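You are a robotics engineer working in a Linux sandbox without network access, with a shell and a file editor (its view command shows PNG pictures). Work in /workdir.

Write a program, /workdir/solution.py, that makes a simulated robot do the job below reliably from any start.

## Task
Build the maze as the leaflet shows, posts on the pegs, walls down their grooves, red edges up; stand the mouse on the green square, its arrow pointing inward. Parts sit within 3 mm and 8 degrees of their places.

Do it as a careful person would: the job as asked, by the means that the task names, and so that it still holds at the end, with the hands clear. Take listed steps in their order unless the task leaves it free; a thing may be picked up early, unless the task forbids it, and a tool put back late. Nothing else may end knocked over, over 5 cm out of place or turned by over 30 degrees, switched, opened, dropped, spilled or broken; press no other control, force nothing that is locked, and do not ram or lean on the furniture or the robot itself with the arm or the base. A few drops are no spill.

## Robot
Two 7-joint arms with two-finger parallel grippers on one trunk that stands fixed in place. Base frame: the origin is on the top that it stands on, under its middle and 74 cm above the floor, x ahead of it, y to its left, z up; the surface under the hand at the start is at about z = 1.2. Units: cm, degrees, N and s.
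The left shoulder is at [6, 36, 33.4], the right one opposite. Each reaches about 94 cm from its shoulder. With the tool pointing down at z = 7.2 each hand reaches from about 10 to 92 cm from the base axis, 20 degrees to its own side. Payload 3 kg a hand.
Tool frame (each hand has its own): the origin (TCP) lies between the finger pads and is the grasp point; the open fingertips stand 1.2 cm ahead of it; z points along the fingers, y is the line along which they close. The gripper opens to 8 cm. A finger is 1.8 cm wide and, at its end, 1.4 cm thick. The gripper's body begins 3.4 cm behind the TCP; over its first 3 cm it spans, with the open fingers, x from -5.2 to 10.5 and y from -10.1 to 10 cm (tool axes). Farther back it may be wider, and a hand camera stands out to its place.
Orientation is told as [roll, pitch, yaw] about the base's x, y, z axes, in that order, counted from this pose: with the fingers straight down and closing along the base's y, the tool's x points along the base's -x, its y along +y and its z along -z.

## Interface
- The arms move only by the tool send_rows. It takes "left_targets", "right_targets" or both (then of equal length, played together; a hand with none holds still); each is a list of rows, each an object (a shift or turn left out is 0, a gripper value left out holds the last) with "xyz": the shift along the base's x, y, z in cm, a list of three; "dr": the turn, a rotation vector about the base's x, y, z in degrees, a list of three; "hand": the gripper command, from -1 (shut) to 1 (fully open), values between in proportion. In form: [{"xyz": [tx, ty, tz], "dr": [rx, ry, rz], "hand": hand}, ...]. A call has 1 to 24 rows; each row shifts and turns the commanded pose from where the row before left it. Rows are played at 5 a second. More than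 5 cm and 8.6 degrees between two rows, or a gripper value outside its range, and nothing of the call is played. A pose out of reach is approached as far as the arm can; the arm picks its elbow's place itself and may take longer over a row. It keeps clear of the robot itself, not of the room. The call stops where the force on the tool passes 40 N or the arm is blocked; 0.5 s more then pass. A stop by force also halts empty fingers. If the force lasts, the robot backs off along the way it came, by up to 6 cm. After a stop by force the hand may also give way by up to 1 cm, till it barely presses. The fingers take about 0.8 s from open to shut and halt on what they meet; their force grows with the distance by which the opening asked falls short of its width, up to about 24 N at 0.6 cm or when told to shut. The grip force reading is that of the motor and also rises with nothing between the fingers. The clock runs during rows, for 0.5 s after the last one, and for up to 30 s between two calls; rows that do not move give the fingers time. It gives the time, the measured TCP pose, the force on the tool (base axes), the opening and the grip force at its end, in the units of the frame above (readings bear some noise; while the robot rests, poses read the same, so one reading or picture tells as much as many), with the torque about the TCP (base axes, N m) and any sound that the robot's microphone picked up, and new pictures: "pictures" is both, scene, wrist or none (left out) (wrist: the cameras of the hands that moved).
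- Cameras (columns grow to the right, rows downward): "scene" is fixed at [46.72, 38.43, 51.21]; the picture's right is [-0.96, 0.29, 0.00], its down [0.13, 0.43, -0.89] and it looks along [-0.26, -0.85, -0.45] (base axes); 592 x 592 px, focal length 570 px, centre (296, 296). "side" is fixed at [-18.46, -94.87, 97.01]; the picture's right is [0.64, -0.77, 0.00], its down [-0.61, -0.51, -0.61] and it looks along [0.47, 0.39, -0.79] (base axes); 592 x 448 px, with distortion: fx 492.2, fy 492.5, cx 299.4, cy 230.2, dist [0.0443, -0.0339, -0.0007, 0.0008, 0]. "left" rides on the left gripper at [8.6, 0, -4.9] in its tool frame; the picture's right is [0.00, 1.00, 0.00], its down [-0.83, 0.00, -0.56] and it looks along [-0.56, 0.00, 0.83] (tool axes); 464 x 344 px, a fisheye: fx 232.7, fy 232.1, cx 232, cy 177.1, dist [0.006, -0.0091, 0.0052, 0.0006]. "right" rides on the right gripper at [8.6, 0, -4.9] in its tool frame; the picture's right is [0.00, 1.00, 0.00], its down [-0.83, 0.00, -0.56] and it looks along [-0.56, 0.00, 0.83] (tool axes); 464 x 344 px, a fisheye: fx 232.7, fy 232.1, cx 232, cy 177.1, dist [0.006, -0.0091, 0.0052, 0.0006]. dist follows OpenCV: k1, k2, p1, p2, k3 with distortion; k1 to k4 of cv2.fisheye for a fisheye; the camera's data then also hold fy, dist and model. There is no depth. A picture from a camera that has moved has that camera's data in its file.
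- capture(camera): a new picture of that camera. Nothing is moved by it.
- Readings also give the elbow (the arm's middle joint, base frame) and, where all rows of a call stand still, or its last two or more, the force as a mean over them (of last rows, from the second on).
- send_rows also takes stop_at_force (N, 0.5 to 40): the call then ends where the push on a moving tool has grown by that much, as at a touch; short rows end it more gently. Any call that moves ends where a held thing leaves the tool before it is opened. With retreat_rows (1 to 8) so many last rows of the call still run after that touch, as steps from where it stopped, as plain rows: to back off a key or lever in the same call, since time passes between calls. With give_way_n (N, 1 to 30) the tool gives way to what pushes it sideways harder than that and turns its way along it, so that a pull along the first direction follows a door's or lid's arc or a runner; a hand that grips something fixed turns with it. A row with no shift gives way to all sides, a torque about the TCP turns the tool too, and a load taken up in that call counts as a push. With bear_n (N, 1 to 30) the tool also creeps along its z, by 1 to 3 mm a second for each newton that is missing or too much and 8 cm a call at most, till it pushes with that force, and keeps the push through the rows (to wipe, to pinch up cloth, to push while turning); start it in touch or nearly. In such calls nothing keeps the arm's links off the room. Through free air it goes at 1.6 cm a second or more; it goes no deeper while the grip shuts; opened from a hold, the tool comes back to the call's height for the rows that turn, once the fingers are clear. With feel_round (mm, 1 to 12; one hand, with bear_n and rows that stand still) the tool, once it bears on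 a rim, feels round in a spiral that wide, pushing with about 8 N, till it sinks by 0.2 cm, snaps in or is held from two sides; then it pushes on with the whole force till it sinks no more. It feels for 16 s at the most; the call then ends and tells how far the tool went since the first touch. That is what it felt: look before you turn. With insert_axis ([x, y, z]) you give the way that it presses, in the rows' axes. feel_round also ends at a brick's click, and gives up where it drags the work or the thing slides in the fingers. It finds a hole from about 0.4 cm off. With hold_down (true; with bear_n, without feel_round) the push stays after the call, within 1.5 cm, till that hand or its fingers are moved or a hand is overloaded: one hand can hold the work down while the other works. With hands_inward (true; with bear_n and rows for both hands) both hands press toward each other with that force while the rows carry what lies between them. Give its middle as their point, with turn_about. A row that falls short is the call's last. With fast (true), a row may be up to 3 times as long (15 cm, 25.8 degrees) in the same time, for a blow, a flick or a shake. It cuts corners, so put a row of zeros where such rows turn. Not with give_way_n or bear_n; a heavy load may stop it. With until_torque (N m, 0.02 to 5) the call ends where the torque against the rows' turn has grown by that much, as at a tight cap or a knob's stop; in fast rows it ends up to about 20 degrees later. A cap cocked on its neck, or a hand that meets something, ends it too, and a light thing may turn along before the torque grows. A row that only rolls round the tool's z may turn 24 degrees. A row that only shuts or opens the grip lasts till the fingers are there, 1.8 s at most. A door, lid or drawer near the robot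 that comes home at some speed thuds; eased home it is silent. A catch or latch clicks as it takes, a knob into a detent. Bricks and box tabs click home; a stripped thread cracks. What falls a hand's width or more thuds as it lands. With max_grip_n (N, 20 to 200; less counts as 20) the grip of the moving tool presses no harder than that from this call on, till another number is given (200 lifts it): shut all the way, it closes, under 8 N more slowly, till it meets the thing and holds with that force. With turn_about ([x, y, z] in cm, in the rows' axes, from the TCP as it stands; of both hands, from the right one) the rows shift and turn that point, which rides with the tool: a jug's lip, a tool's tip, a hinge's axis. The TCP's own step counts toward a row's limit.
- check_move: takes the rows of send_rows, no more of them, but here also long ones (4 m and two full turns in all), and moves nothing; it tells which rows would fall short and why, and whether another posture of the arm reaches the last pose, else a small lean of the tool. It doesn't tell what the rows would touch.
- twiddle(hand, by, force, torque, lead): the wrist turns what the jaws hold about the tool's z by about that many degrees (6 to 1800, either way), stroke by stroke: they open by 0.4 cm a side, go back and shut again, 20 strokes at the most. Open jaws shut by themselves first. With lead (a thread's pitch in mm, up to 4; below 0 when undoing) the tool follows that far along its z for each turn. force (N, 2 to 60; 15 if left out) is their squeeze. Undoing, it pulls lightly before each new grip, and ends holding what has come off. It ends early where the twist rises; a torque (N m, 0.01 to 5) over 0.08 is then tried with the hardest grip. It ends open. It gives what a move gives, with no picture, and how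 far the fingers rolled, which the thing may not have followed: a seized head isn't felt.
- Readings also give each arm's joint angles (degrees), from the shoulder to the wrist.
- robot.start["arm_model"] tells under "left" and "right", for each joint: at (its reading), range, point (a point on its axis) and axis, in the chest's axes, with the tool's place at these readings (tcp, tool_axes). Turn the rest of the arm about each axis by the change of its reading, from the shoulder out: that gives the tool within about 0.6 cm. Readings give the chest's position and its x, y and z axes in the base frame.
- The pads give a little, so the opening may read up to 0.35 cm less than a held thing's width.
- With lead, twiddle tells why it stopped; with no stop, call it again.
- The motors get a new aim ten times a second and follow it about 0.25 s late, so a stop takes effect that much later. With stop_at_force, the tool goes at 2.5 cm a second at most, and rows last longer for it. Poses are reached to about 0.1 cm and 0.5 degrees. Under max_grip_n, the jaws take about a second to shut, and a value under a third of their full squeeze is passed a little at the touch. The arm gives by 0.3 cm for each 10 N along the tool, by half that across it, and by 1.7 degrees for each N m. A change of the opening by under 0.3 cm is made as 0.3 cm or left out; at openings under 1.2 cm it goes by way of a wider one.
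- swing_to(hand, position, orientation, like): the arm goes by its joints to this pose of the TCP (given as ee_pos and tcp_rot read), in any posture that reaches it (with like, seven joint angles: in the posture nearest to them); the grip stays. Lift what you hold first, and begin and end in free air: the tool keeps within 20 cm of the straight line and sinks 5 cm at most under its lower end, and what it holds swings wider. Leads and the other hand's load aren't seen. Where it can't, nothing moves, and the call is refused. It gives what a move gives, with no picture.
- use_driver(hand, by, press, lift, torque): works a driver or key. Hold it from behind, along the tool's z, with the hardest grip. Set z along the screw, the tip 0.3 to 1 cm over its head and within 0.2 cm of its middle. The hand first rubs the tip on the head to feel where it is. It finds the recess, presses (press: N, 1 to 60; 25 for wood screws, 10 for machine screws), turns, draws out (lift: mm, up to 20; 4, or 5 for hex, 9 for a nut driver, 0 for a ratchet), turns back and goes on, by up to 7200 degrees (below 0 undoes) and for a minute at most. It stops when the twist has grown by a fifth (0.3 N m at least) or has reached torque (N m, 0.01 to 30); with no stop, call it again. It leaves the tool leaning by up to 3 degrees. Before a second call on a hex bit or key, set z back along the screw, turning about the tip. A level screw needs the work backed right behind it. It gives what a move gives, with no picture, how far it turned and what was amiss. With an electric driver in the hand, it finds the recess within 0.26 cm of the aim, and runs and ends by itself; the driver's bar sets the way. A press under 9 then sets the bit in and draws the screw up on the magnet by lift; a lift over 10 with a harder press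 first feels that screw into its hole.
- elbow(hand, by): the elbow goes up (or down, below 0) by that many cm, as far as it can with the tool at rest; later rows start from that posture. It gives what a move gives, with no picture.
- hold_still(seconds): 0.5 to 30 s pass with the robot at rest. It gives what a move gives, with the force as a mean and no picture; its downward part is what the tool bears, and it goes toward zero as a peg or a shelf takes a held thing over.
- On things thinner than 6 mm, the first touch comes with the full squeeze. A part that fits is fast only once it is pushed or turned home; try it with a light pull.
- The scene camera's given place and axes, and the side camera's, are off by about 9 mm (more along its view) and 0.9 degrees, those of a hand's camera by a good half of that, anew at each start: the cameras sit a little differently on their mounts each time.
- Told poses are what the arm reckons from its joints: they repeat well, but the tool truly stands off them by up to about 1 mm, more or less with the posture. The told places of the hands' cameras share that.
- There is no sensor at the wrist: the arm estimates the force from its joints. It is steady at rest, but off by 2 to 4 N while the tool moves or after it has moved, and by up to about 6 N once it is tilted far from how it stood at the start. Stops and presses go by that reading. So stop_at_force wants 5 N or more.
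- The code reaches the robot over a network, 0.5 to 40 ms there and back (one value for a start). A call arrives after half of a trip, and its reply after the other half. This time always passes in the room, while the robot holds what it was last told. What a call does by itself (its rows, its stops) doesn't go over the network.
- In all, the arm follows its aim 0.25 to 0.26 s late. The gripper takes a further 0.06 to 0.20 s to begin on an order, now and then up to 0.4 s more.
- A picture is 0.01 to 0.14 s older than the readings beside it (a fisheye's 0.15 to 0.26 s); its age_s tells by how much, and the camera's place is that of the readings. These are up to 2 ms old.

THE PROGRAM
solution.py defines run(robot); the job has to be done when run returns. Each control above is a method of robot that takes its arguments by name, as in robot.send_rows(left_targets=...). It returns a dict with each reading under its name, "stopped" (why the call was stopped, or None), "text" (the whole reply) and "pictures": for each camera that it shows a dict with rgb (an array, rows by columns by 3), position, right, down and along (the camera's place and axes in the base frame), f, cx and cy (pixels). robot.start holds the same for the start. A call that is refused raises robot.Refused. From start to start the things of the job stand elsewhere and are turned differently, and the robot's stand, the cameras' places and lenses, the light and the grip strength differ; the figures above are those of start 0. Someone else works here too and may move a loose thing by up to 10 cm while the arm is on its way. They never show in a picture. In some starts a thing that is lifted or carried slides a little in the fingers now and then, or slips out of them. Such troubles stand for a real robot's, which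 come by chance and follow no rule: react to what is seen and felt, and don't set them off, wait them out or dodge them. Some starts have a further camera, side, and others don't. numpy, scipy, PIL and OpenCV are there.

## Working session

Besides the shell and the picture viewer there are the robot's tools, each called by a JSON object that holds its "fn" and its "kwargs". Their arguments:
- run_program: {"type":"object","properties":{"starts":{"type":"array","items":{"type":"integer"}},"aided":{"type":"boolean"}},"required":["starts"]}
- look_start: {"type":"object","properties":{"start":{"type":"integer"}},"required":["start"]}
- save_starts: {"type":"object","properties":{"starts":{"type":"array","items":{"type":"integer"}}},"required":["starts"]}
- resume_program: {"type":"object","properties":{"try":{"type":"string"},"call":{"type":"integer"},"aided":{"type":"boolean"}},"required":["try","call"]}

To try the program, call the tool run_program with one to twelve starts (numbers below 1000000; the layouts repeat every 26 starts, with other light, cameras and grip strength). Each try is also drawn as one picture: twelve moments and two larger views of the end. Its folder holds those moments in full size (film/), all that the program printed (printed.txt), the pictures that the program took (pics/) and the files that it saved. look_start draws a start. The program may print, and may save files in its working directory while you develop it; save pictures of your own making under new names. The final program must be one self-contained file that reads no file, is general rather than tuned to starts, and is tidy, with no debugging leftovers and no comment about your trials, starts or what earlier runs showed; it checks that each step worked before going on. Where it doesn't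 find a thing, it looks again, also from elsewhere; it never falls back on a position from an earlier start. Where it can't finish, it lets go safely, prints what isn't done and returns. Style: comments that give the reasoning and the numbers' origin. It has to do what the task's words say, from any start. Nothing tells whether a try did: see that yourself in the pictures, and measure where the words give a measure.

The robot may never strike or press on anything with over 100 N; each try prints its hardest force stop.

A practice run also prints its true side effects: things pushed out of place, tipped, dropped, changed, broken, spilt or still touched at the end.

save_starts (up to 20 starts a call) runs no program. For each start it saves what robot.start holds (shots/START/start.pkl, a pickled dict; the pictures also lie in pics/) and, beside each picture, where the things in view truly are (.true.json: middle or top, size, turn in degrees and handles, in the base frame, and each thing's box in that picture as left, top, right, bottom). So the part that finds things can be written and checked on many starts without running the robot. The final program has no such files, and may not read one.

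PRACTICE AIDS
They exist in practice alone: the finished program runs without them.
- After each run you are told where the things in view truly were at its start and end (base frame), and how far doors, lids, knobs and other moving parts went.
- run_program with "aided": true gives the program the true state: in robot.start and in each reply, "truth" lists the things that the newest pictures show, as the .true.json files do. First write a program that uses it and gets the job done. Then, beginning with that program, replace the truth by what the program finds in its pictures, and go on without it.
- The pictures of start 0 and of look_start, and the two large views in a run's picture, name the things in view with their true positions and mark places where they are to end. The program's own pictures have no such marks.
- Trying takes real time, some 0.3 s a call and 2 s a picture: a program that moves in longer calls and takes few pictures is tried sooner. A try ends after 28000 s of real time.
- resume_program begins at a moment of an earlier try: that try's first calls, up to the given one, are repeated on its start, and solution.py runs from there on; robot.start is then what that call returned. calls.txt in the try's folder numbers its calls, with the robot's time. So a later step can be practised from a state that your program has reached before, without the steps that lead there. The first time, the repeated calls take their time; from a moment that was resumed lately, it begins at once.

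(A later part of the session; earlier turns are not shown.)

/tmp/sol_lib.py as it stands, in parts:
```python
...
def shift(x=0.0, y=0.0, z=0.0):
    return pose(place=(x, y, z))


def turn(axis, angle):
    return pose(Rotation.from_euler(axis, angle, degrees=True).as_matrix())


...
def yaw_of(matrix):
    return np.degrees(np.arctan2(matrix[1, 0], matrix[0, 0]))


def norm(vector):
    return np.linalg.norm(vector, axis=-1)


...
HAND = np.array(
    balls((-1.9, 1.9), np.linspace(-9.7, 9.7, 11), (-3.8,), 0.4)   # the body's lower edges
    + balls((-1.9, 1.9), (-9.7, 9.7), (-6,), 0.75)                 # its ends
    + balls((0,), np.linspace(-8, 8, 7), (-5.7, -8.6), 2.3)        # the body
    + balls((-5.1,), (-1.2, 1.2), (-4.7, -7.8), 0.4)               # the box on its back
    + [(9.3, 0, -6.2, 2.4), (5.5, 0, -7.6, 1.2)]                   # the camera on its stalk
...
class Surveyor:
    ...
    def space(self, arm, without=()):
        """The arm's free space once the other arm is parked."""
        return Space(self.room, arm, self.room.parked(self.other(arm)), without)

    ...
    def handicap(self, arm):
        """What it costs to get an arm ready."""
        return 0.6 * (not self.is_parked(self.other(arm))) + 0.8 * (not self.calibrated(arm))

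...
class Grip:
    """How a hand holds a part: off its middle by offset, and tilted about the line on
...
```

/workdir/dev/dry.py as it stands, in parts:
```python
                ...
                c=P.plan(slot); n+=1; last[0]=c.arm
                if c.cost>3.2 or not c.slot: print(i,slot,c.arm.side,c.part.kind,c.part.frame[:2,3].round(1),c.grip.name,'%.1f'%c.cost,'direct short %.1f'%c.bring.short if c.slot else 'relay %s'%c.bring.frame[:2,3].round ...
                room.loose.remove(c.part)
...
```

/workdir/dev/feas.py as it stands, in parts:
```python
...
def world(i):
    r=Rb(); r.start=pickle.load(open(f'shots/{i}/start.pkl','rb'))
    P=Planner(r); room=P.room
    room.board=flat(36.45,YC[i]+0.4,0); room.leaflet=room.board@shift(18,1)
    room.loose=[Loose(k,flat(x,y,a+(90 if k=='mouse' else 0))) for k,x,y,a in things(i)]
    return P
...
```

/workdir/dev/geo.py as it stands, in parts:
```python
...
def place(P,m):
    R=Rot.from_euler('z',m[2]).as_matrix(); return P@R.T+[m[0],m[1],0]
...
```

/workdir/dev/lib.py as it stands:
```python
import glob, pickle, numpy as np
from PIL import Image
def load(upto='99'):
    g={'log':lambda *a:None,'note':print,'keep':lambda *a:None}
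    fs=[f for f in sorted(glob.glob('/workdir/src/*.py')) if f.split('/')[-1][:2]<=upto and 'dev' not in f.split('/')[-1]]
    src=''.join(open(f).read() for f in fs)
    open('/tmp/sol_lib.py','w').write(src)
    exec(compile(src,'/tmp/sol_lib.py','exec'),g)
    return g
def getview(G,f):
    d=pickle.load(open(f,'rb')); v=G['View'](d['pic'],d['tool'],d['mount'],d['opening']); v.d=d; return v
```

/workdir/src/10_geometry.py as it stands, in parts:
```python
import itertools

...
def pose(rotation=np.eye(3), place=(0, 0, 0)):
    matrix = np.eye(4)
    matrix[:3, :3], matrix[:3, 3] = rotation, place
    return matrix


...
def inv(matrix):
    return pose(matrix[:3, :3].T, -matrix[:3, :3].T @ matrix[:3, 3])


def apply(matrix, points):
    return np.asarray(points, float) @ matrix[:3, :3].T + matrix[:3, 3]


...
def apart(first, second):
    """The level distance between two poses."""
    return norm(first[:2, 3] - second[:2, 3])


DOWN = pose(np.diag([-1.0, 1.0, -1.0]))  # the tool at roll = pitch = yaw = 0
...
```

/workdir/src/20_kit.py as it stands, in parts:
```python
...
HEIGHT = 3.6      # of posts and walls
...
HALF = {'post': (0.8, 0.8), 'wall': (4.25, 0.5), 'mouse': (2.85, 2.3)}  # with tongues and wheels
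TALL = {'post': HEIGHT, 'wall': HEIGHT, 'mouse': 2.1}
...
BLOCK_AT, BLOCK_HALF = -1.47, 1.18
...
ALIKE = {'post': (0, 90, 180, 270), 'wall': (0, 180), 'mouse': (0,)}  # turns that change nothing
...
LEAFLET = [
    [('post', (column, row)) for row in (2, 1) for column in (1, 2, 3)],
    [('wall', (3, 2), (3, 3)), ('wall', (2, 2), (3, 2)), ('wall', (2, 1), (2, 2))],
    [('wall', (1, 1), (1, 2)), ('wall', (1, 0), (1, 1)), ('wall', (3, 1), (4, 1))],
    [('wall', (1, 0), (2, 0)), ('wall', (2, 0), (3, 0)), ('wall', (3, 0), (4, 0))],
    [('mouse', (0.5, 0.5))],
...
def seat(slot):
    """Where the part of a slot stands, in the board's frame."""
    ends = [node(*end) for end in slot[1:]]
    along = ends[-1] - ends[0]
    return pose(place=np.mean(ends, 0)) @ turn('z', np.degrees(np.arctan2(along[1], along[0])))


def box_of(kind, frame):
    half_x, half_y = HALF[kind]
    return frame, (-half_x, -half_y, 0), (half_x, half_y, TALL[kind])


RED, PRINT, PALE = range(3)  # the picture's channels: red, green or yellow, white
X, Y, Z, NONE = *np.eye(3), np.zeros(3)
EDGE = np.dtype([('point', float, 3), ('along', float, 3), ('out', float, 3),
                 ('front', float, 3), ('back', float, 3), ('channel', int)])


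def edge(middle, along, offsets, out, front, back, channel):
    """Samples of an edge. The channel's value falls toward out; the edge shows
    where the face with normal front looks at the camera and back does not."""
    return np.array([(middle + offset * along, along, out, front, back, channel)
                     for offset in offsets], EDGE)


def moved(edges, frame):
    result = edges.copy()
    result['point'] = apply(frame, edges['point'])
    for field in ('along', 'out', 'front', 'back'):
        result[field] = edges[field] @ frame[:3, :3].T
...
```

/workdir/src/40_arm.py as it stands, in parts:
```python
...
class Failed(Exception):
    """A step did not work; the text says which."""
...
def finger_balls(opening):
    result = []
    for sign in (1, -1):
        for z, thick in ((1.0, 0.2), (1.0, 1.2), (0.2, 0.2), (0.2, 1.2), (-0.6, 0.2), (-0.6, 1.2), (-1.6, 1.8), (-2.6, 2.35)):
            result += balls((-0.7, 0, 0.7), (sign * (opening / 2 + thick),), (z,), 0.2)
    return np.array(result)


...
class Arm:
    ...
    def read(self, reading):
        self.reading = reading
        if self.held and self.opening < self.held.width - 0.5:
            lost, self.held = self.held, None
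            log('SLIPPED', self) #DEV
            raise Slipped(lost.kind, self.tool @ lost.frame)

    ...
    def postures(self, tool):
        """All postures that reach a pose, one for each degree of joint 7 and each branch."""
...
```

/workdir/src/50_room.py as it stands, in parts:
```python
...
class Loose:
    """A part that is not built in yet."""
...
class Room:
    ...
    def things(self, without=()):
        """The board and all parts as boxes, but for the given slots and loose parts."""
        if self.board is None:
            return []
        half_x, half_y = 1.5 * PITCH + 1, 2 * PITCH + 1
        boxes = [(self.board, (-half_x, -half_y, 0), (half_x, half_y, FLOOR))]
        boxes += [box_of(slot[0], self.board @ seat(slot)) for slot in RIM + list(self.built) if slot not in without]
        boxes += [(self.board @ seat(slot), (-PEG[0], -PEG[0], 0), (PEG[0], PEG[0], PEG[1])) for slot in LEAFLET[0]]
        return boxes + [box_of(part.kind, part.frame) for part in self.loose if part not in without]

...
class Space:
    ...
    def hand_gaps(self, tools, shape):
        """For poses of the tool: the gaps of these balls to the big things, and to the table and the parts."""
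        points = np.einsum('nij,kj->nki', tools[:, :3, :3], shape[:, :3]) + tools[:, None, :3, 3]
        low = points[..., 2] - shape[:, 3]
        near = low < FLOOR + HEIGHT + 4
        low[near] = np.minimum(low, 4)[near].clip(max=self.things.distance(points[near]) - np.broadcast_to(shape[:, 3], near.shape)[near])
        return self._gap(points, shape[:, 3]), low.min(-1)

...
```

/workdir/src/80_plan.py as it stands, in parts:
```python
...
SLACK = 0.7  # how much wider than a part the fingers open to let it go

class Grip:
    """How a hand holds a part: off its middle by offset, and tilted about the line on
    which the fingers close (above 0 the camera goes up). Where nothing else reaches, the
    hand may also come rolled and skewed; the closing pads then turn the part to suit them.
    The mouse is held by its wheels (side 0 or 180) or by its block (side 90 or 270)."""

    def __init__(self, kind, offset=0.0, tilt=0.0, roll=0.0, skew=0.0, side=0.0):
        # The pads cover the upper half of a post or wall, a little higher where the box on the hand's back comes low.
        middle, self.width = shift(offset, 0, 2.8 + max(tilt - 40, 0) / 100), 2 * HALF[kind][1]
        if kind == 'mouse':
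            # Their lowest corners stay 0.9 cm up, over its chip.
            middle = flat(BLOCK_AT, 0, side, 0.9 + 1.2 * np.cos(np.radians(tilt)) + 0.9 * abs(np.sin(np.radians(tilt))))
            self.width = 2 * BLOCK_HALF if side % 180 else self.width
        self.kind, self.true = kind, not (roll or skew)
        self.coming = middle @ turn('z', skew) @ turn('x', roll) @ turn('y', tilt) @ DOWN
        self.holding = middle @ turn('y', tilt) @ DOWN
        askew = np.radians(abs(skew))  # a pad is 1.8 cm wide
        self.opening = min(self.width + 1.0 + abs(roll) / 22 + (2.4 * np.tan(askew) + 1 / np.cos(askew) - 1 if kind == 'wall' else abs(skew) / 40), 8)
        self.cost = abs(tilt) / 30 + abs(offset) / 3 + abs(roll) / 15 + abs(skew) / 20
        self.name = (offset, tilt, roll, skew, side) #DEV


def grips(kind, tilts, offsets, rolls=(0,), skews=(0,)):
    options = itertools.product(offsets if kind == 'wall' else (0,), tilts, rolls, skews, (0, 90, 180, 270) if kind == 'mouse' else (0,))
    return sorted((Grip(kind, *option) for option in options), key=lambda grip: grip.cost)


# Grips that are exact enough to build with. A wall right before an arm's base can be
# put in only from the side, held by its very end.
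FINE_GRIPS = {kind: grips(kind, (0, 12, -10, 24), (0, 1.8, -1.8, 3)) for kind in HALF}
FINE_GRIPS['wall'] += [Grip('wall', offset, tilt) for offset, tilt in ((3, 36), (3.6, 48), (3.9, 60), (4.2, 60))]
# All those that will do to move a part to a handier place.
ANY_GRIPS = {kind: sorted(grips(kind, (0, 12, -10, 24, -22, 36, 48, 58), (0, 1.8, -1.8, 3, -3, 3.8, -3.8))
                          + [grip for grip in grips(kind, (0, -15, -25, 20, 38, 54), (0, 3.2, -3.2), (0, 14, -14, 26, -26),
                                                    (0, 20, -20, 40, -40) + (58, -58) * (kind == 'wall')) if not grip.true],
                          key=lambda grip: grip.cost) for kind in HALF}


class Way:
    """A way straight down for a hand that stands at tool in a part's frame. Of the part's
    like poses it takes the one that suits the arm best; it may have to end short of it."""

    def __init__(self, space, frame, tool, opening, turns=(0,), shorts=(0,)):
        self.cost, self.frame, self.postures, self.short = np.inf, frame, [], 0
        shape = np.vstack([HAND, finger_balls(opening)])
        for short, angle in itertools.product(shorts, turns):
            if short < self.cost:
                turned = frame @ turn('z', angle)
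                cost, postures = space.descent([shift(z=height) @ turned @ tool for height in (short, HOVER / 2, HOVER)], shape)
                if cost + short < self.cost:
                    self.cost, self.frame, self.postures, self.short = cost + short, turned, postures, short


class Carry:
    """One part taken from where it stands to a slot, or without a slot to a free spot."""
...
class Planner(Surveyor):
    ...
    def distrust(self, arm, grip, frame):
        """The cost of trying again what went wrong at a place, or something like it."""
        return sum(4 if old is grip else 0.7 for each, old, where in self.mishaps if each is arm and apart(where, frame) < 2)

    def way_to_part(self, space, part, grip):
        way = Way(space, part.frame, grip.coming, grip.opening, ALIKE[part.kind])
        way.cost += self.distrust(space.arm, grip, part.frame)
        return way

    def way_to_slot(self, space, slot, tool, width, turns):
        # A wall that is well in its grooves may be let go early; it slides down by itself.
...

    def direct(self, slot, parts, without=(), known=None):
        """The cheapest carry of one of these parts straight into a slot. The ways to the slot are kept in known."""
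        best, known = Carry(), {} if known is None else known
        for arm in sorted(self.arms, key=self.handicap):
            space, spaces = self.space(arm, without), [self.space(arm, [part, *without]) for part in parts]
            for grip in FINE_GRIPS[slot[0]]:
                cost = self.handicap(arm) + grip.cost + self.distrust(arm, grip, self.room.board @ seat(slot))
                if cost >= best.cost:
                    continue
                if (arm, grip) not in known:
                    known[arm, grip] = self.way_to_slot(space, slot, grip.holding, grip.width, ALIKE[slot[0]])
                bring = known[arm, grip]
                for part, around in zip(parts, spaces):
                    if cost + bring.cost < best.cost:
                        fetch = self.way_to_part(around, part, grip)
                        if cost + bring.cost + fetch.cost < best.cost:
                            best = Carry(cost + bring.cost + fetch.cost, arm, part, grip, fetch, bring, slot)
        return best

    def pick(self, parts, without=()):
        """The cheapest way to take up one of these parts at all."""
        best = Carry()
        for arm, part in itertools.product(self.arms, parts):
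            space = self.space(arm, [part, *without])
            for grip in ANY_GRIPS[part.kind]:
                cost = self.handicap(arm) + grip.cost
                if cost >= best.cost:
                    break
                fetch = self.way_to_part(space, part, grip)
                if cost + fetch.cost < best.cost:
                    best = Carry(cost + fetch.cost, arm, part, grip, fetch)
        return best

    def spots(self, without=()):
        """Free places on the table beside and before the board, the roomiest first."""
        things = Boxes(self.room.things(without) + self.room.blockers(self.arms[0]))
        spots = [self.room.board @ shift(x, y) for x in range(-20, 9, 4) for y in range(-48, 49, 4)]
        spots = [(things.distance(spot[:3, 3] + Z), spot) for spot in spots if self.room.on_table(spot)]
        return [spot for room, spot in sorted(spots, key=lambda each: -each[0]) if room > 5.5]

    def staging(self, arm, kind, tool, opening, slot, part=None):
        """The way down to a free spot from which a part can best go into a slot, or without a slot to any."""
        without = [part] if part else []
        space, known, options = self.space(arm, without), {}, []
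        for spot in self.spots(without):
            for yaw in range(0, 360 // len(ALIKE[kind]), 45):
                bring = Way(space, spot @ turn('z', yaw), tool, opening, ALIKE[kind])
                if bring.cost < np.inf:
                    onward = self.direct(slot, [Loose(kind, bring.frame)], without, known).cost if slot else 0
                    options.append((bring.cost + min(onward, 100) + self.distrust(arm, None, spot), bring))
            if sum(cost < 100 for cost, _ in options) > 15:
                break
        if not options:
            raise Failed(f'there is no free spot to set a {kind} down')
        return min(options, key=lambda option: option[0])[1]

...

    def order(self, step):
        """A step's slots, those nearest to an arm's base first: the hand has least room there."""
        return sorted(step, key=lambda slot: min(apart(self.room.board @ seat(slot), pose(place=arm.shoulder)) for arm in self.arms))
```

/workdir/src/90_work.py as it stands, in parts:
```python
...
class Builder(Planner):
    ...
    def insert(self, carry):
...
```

```bash
cd /workdir; tail -8 /tmp/f1.txt; cat > dev/hard.py <<'EOF'
import sys; sys.path.insert(0,'dev')
from feas import *
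rng=np.random.default_rng(0)
def search(i,xy,alone=True,n=6000):
    P=world(i); room=P.room
    p=min(room.loose,key=lambda p:norm(p.frame[:2,3]-xy))
    if alone: room.loose=[p]
    for step in LEAFLET[:3 if p.kind=='wall' else 0]:
        for s in step: room.built[s]=seat(s)
    res=[]
    for arm in P.arms:
        sp=P.space(arm,[p])
        for _ in range(n):
            g=Grip(p.kind,rng.uniform(-4.1,4.1) if p.kind=='wall' else 0,rng.uniform(-30,62),rng.uniform(-28,28),rng.uniform(-62,62) if p.kind=='wall' else rng.uniform(-40,40))
            a=rng.choice(ALIKE[p.kind]); t=p.frame@turn('z',a)@g.coming
            sh=np.vstack([HAND,finger_balls(g.opening)])
            T=np.array([shift(z=h)@t for h in (0,3.2,6.5)])
            big,small=sp.hand_gaps(T,sh)
            if big.min()>-0.5 and small.min()>0.15:
                Q,c=sp.postures(t)
                if len(Q): res.append((round(big.min(),2),round(small.min(),2),arm.side,np.round(g.name,1).tolist(),int(a),round(c.min(),1),round(g.cost,1)))
    res.sort(reverse=True); print(i,p.kind,p.frame[:2,3],round(yaw_of(p.frame)),len(res))
    for r in res[:4]+sorted([r for r in res if r[0]>0.2],key=lambda r:r[-1]+r[-2])[:3]: print('  ',*r)
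for a in sys.argv[1:]:
    i,x,y=map(float,a.split(',')); search(int(i),np.array([x,y]))
EOF
(OMP_NUM_THREADS=1 python dev/hard.py 14,11,-25.2 16,16.8,35 22,2.9,-51.8 > /tmp/f1.txt 2>&1 &  OMP_NUM_THREADS=1 python dev/hard.py 19,18.8,-31.9 11,16.9,-30.7 11,16.6,28.5 > /tmp/f2.txt 2>&1; wait); cat /tmp/f1.txt /tmp/f2.txt
```

```text
10 ('mouse', (0.5, 0.5)) right mouse [ 33.  -82.5] (0, 0, 0, 0, 0) 0.1 relay [ 44. -97.]
10 ('mouse', (0.5, 0.5)) right mouse [ 44.4 -96.6] (0, 0, 0, 0, 0) 0.1 relay [ 44. -97.]
10 ('mouse', (0.5, 0.5)) right mouse [ 44.4 -96.6] (0, 0, 0, 0, 0) 0.1 relay [ 44. -97.]
10 ('mouse', (0.5, 0.5)) right mouse [ 44.4 -96.6] (0, 0, 0, 0, 0) 0.1 relay [ 44. -97.]
10 ('mouse', (0.5, 0.5)) right mouse [ 44.4 -96.6] (0, 0, 0, 0, 0) 0.1 relay [ 44. -97.]
10 ('mouse', (0.5, 0.5)) FAILED loop [('mouse', array([ 44.4, -96.6]))]
10 carries 20 cpu 132
11 ('post', (2, 2)) left post [ 16.9 -30.7] (0, 54, 14, 40, 0) 6.0 relay [44. 49.]
14 post [ 11.  -25.2] -166 40
   0.64 0.18 right [0.0, 61.6, -10.7, -34.7, 0.0] 270 0.0 4.5
   0.54 0.21 left [0.0, 61.1, -0.1, -34.9, 0.0] 270 1.0 3.8
   0.34 0.22 right [0.0, 59.9, -15.7, 39.6, 0.0] 180 0.0 5.0
   0.31 0.37 right [0.0, 55.0, -16.6, 38.9, 0.0] 180 0.1 4.9
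   0.64 0.18 right [0.0, 61.6, -10.7, -34.7, 0.0] 270 0.0 4.5
   0.54 0.21 left [0.0, 61.1, -0.1, -34.9, 0.0] 270 1.0 3.8
   0.34 0.22 right [0.0, 59.9, -15.7, 39.6, 0.0] 180 0.0 5.0
16 wall [16.8 35. ] -98 3
   -0.19 0.51 left [4.0, 59.9, -1.6, -49.2, 0.0] 180 0.1 5.9
   -0.26 0.74 left [4.1, 58.0, -0.3, -46.9, 0.0] 180 0.1 5.7
   -0.44 0.57 left [3.7, 58.3, -7.7, -59.2, 0.0] 180 0.1 6.7
22 wall [  2.9 -51.8] -165 372
   2.68 0.32 right [3.6, 61.3, -4.1, 61.2, 0.0] 0 0.0 6.6
   2.65 0.96 right [3.9, 44.8, 5.9, 59.2, 0.0] 0 0.0 6.1
   2.52 0.6 right [3.8, 45.2, 10.6, 57.1, 0.0] 0 0.0 6.3
   2.45 0.18 right [4.0, 51.5, 17.8, 54.5, 0.0] 0 0.0 7.0
   0.24 0.45 right [1.3, 4.6, -23.1, 13.1, 0.0] 0 1.4 2.8
   0.36 1.05 right [-0.4, 54.8, 1.9, 43.3, 0.0] 0 0.0 4.2
   0.31 0.35 right [0.1, 17.0, -22.0, 18.9, 0.0] 0 1.2 3.0
19 wall [ 18.8 -31.9] -109 76
   3.3 0.26 right [-4.0, -26.7, 1.3, -51.4, 0.0] 0 2.0 4.9
   3.06 0.35 left [-3.9, -24.4, 10.9, -40.3, 0.0] 0 0.0 4.9
   2.83 0.21 left [-3.9, -23.0, 0.1, -48.2, 0.0] 0 0.0 4.5
   2.49 0.55 right [-3.1, -25.4, 8.0, -37.1, 0.0] 0 1.7 4.3
   0.7 0.22 left [-1.3, -24.8, 9.0, -26.2, 0.0] 0 0.0 3.2
   0.28 0.25 left [-3.2, -9.7, -0.9, -34.3, 0.0] 0 0.0 3.2
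   0.42 0.52 left [-1.3, -19.4, 7.0, -35.1, 0.0] 0 0.0 3.3
11 post [ 16.9 -30.7] -3 197
   0.94 0.16 right [0.0, 61.8, 11.0, 27.2, 0.0] 0 0.0 4.2
   0.92 0.16 left [0.0, 61.4, 14.6, 31.3, 0.0] 0 0.0 4.6
   0.84 0.34 left [0.0, 59.6, 14.5, 33.3, 0.0] 0 0.0 4.6
   0.74 0.37 left [0.0, 61.0, 3.4, 35.8, 0.0] 0 0.0 4.0
   0.32 0.34 left [0.0, 61.7, 0.7, 12.0, 0.0] 0 0.0 2.7
   0.48 0.3 right [0.0, 61.7, 3.0, 15.5, 0.0] 0 0.0 3.0
   0.28 0.62 right [0.0, 58.2, -5.4, 11.3, 0.0] 0 0.1 2.9
11 wall [16.6 28.5] 76 203
   2.42 0.28 left [-3.5, -23.5, 20.2, 31.1, 0.0] 0 1.3 4.9
   2.33 0.22 left [-3.6, -22.3, 21.0, 32.2, 0.0] 0 1.3 5.0
   2.22 0.61 left [-3.7, -23.4, 14.8, 29.1, 0.0] 0 1.4 4.5
   2.02 0.36 right [-3.9, -25.4, -11.9, 60.9, 0.0] 0 0.0 6.0
   0.7 0.42 right [-3.2, -29.2, -1.9, 15.1, 0.0] 0 0.0 2.9
   0.65 0.39 right [-3.9, -19.0, 3.1, 15.4, 0.0] 0 0.0 2.9
   0.61 0.42 right [-3.9, -28.3, -3.6, 11.1, 0.0] 0 0.0 3.0
```

```bash
cd /workdir; python - <<'EOF'
p='src/20_kit.py'; s=open(p).read()
s=s.replace('''    return frame, (-half_x, -half_y, 0), (half_x, half_y, TALL[kind])
''','''    return frame, (-half_x, -half_y, 0), (half_x, half_y, TALL[kind])


def solids(kind, frame):
    """A part as boxes; the mouse's are its circuit board with the chips, and its block with the wheels."""
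    if kind != 'mouse':
        return [box_of(kind, frame)]
    half_x, half_y = HALF[kind]
    return [(frame, (-half_x, -2, 0), (half_x, 2, 0.7)),
            (frame, (BLOCK_AT - BLOCK_HALF, -half_y, 0), (BLOCK_AT + BLOCK_HALF, half_y, TALL[kind]))]


def cloud(kind):
    """Points about 0.25 cm apart all through a part."""
    return np.vstack([list(itertools.product(*(np.linspace(a, b, int((b - a) / 0.25) + 2) for a, b in zip(low, high))))
                      for _, low, high in solids(kind, np.eye(4))])


CLOUD = {kind: cloud(kind) for kind in HALF}
''')
open(p,'w').write(s)
p='src/50_room.py'; s=open(p).read()
s=s.replace("return boxes + [box_of(part.kind, part.frame) for part in self.loose if part not in without]","return boxes + [box for part in self.loose if part not in without for box in solids(part.kind, part.frame)]")
open(p,'w').write(s)

p='src/80_plan.py'; s=open(p).read()
a=s.index("class Grip:"); b=s.index("class Way:")
s=s[:a]+'''class Grip:
    """How a hand holds a part: the TCP at place in the part's frame, turned to a side, and
    tilted about the line on which the fingers close (above 0 the camera goes up). Where
    nothing else reaches, the hand may come rolled and skewed; the closing pads then turn
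    the part to suit them."""

    def __init__(self, kind, place, side=0, tilt=0, roll=0, skew=0, cost=0):
        self.kind, self.true = kind, not (roll or skew)
        self.holding = pose(place=place) @ turn('z', side) @ turn('y', tilt) @ DOWN
        coming = pose(place=place) @ turn('z', side + skew) @ turn('x', roll) @ turn('y', tilt) @ DOWN
        self.width = np.ptp(self.between(self.holding, (0,), 0))
        # The fingers pass the part with 0.5 cm to spare, all the way down.
        passed = self.between(coming, np.arange(0, HEIGHT, 0.6), 0.25)
        self.coming, self.opening = coming @ shift(y=(passed.min() + passed.max()) / 2), np.ptp(passed) + 1.0
        self.cost = cost + abs(tilt) / 30 + abs(roll) / 15 + abs(skew) / 20
        self.name = (round(place[0], 1), side, round(tilt), round(roll), round(skew)) #DEV

    def between(self, tool, heights, margin):
        """Where along the closing line the part lies in the fingers' way."""
        x, y, z = np.vstack([apply(inv(shift(z=height) @ tool), CLOUD[self.kind]) for height in heights]).T
        return y[(np.abs(x) < 0.9 + margin) & (z < 1.2 + margin)]


def upright_grip(kind, offset, tilt, roll=0, skew=0):
    """The pads cover the upper half of a post or wall; a little less where the box on the hand's back comes low."""
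    return Grip(kind, (offset, 0, 2.8 + max(tilt - 40, 0) / 100), 0, tilt, roll, skew, abs(offset) / 3)


def mouse_grips(tilt, roll=0, skew=0):
    """By its block from before and behind, by its wheels, or from nose to tail."""
    lowest = 1.2 * np.cos(np.radians(tilt)) + 0.9 * abs(np.sin(np.radians(tilt))) + abs(roll) / 20  # a pad's corner
    return [Grip('mouse', (x, 0, clear + lowest), side + flip, tilt, roll, skew, cost) for flip in (0, 180)
            for x, clear, side, cost in ((BLOCK_AT, 0.9, 90, 0), (BLOCK_AT, 0.5, 0, 0.3), (0, 0.17, 90, 1.5))]


def fine_grips(kind):
    """Those that are exact enough to build with."""
    tilts = (0, 12, -10, 24)
    if kind == 'mouse':
        return [grip for tilt in tilts for grip in mouse_grips(tilt)]
    if kind == 'post':
        return [upright_grip(kind, 0, tilt) for tilt in tilts]
    # A wall right before an arm's base can be put in only from the side, held by its very end.
    sideways = [(3, 36), (3.6, 48), (3.9, 60)]
    return [upright_grip(kind, *each) for each in list(itertools.product((0, 1.8, -1.8, 3), tilts)) + sideways]


@functools.cache
def all_grips(kind):
    """All those that will do to move a part to a handier place, cheapest first."""
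    dice, tilts = np.random.default_rng(0), (0, 12, -10, 24, -22, 36, 48, 60)
    if kind == 'mouse':
        grips = [grip for each in itertools.product(tilts, (0, 12, -12), (0, 18, -18)) for grip in mouse_grips(*each)]
    else:
        offsets, skew = ((0, 1.8, -1.8, 3, -3, 3.9, -3.9, 4.4, -4.4), 60) if kind == 'wall' else ((0,), 35)
        grips = [upright_grip(kind, offset, tilt) for offset in offsets[:7] for tilt in tilts]
        grips += [upright_grip(kind, dice.choice(offsets), dice.choice(tilts + (60, 60, -26)), dice.choice((0, dice.uniform(-26, 26))),
                               dice.uniform(-skew, skew)) for _ in range(250 * len(offsets))]
    return sorted((grip for grip in grips if grip.opening <= 8), key=lambda grip: grip.cost)


FINE_GRIPS = {kind: sorted(fine_grips(kind), key=lambda grip: grip.cost) for kind in HALF}


'''+s[b:]
a=s.index("    def direct("); b=s.index("    def spots(")
s=s[:a]+'''    def direct(self, slot, parts, without=(), known=None):
        """The cheapest carry of one of these parts straight into a slot. The ways to the slot are kept in known."""
        best, known = Carry(), {} if known is None else known
        for arm in sorted(self.arms, key=self.handicap):
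            space = self.space(arm, without)
            for grip in FINE_GRIPS[slot[0]]:
                cost = self.handicap(arm) + grip.cost + self.distrust(arm, grip, self.room.board @ seat(slot))
                if cost >= best.cost:
                    continue
                if (arm, grip) not in known:
                    known[arm, grip] = self.way_to_slot(space, slot, grip.holding, grip.width, ALIKE[slot[0]])
                bring = known[arm, grip]
                for part in parts:
                    if cost + bring.cost < best.cost:
                        fetch = self.way_to_part(space, part, grip)
                        if cost + bring.cost + fetch.cost < best.cost:
                            best = Carry(cost + bring.cost + fetch.cost, arm, part, grip, fetch, bring, slot)
        return best

    def pick(self, parts, without=()):
        """The cheapest way to take up one of these parts at all."""
        best = Carry()
        for arm, part in itertools.product(self.arms, parts):
            space = self.space(arm, without)
            for grip in all_grips(part.kind):
                cost = self.handicap(arm) + grip.cost
                if cost >= best.cost:
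                    break
                fetch = self.way_to_part(space, part, grip)
                if cost + fetch.cost < best.cost:
                    best = Carry(cost + fetch.cost, arm, part, grip, fetch)
        return best

'''+s[b:]
a=s.index("    def staging("); b=s.index("    def order(")
s=s[:a]+'''    def staging(self, arm, kind, tool, opening, slot, without=()):
        """The way down to a free spot from which a part can best go into a slot, or without a slot to any."""
        space, known, options = self.space(arm, without), {}, []
        for spot in self.spots(without):
            for yaw in range(0, 360 // len(ALIKE[kind]), 45):
                bring = Way(space, spot @ turn('z', yaw), tool, opening, ALIKE[kind])
                if bring.cost < np.inf:
                    onward = self.direct(slot, [Loose(kind, bring.frame)], without, known).cost if slot else 0
                    options.append((bring.cost + min(onward, 100) + self.distrust(arm, None, spot), bring))
            if sum(cost < 100 for cost, _ in options) > 12 or len(options) > 150:
                break
        if not options:
            raise Failed(f'there is no free spot to set a {kind} down')
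        return min(options, key=lambda option: option[0])[1]

    def relay(self, carry, slot):
        """Completes a pick with a free spot to set the part down on."""
        if carry.part:
            kind = carry.part.kind
            carry.bring = self.staging(carry.arm, kind, carry.grip.holding, carry.grip.width + SLACK,
                                       slot if slot[0] == kind else None, [carry.part])
        return carry

    def plans(self, slot):
        """Carries toward filling a slot, in the order of preference; some may be impossible."""
        parts = [part for part in self.room.loose if part.kind == slot[0]]
        others = [part for part in self.room.loose if part.kind != slot[0]]
        if slot[0] == 'wall' and slot[1][1] == slot[2][1] == 0:
            # A wall in the open side would fence in what stands right before it.
            yield self.relay(self.pick([part for part in self.room.loose if apart(part.frame, self.room.board @ seat(slot)) < 8]), slot)
        yield self.direct(slot, parts)
        yield self.relay(self.pick(parts), slot)
        # Parts of other kinds may stand in the way.
        hemmed = self.pick(parts, others).part
        for other in sorted(others, key=lambda other: apart(other.frame, hemmed.frame))[:3] if hemmed else ():
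            yield self.relay(self.pick([other]), slot)

    def plan(self, slot):
        for carry in self.plans(slot):
            if carry.part:
                return carry
        raise Failed(f'no {slot[0]} is within reach')

'''+s[b:]
open(p,'w').write(s)
p='src/10_geometry.py'; s=open(p).read()
s=s.replace("import itertools","import functools\nimport itertools")
open(p,'w').write(s)
EOF
sed -i 's/if c.cost>3.2 or not c.slot/if c.cost>5.5 or not c.slot or slot[0]=="mouse" and c.cost>1.6/' dev/dry.py
(OMP_NUM_THREADS=1 timeout 560 python dev/dry.py 0 2 6 11 12 22 > /tmp/f1.txt 2>&1 &  OMP_NUM_THREADS=1 timeout 560 python dev/dry.py 14 16 19 17 3 8 > /tmp/f2.txt 2>&1; wait); cat /tmp/f1.txt /tmp/f2.txt | sed "s/'//g; s/  */ /g; s/np.float64//g"
```

```text
0 (wall, (2, 0), (3, 0)) right wall [ 6.1 -19. ] (3, 0, 24, 0, 0) 6.5 direct short 0.8
0 (wall, (3, 0), (4, 0)) left wall [ 17.5 -24.5] ((0.0), 0, -10, 0, 45) 3.6 relay [44. -1.]
0 (mouse, (0.5, 0.5)) right mouse [ 7.3 -73.3] (0, 90, -10, 0, 0) 5.3 direct short 0.0
0 carries 17 cpu 35
2 (post, (1, 2)) right post [10.6 -3.2] (0, 0, 48, 0, 0) 2.7 relay [24. 19.]
2 (wall, (2, 0), (3, 0)) right wall [ 17.3 -31.3] (3, 0, 60, 0, 0) 4.1 relay [32. 15.]
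2 (wall, (2, 0), (3, 0)) right wall [32.4 15.4] (3.9, 0, 60, 0, 0) 6.7 direct short 2.0
2 (wall, (1, 0), (2, 0)) right wall [ 13. -48.] ((0.0), 0, -22, 0, -36) 5.4 relay [44. 19.]
2 (mouse, (0.5, 0.5)) right mouse [ 10.6 -61.8] (-1.5, 90, 24, 0, 0) 1.9 direct short 0.0
2 carries 19 cpu 51
6 (post, (2, 2)) left post [ 9.6 24.1] (np.int64(0), 0, 60, 0, 15) 4.6 relay [40. 49.]
6 carries 17 cpu 30
11 (post, (2, 2)) right post [ 16.9 -30.7] (np.int64(0), 0, 60, 0, 4) 3.7 relay [ 24. -39.]
11 (wall, (2, 0), (3, 0)) right wall [16.6 28.5] ((-1.8), 0, -22, 0, 26) 3.9 relay [40. 41.]
11 carries 18 cpu 41
12 (wall, (2, 0), (3, 0)) right wall [ 58.5 -54.1] (3.9, 0, 60, 0, 0) 7.0 direct short 2.0
12 (wall, (3, 0), (4, 0)) right wall [12.7 1.2] (3, 0, 36, 0, 0) 5.7 direct short 1.4
12 carries 16 cpu 24
22 (post, (1, 2)) right post [58.7 -3.9] (np.int64(0), 0, 24, 0, 19) 3.0 relay [ 28. -77.]
22 (wall, (2, 0), (3, 0)) right wall [ 17.3 -51.5] (3.9, 0, 60, 0, 0) 6.8 direct short 2.0
22 (wall, (3, 0), (4, 0)) right wall [16.7 -1.5] (3.9, 0, 60, 0, 0) 6.6 direct short 2.0
22 (wall, (1, 0), (2, 0)) right wall [ 2.9 -51.8] ((0.0), 0, 48, 0, 49) 5.1 relay [44. 19.]
22 carries 18 cpu 47
14 (post, (3, 2)) right post [ 11. -25.2] (np.int64(0), 0, 60, 0, -26) 5.0 relay [ 36. -87.]
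14 (wall, (1, 0), (2, 0)) right wall [ 17.3 -74.9] (3.9, 0, 60, 0, 0) 7.2 direct short 2.0
14 (mouse, (0.5, 0.5)) right mouse [ 15.8 -59.7] (-1.5, 90, 0, 0, 0) 2.5 direct short 0.0
14 carries 17 cpu 25
16 (post, (2, 2)) right post [12.3 -3.7] (np.int64(0), 0, -26, 0, -12) 2.3 relay [ 44. -47.]
16 (wall, (1, 0), (2, 0)) right wall [ 21.5 -29.4] (3, 0, 36, 0, 0) 6.8 direct short 1.4
16 (wall, (2, 0), (3, 0)) left wall [16.8 35. ] ((4.4), 0, 60, 0, -43) 7.4 relay [44. 49.]
16 carries 18 cpu 51
19 (wall, (2, 0), (3, 0)) left wall [ 18.8 -31.9] ((0.0), 0, -26, 0, -17) 3.6 relay [36. 15.]
19 (wall, (2, 0), (3, 0)) right wall [36.4 15.4] (3.9, 0, 60, 0, 0) 7.0 direct short 2.0
19 (wall, (3, 0), (4, 0)) right wall [51.3 -1.1] (3, 0, 36, 0, 0) 5.8 direct short 1.4
19 (wall, (1, 0), (2, 0)) right wall [4. 6.9] (3.6, 0, 48, 0, 0) 6.0 direct short 2.0
19 carries 17 cpu 28
17 (post, (1, 2)) right post [11.9 -3.4] (0, 0, 48, 0, 0) 2.4 relay [32. 21.]
17 (wall, (3, 0), (4, 0)) right wall [15.9 27.1] (3.9, 0, 60, 0, 0) 6.5 direct short 2.0
17 (wall, (1, 0), (2, 0)) left wall [31.7 3.1] ((4.4), 0, 0, 0, 18) 3.2 relay [44. 29.]
17 (mouse, (0.5, 0.5)) right mouse [ 19.1 -60.2] (-1.5, 90, 24, 0, 0) 1.6 direct short 0.0
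17 carries 18 cpu 37
3 (wall, (1, 0), (2, 0)) right wall [64.6 -8.7] (0, 0, 0, 0, 0) 0.8 relay [40. 9.]
3 (wall, (1, 0), (2, 0)) right wall [40.4 9.4] (3.9, 0, 60, 0, 0) 6.9 direct short 2.0
3 (wall, (2, 0), (3, 0)) left wall [ 17.2 -20.8] (0, 0, -10, 0, 0) 0.9 relay [44. 9.]
3 (wall, (3, 0), (4, 0)) right wall [ 57.9 -17.7] ((0.0), 0, 24, 0, 54) 4.4 relay [44. 9.]
3 (mouse, (0.5, 0.5)) right mouse [ 21.3 -66.8] (-1.5, 90, -10, 0, 0) 1.8 direct short 0.0
3 carries 19 cpu 42
8 (wall, (1, 0), (2, 0)) right wall [ 16.7 -62.3] (3.9, 0, 60, 0, 0) 7.9 direct short 2.0
8 (wall, (2, 0), (3, 0)) right wall [ 17.4 -47.5] (0, 0, -10, 0, 0) 2.5 relay [40. 9.]
8 (mouse, (0.5, 0.5)) right mouse [ 60.8 -69.4] (-1.5, 270, -10, 0, 0) 2.2 direct short 0.0
8 carries 17 cpu 27
```

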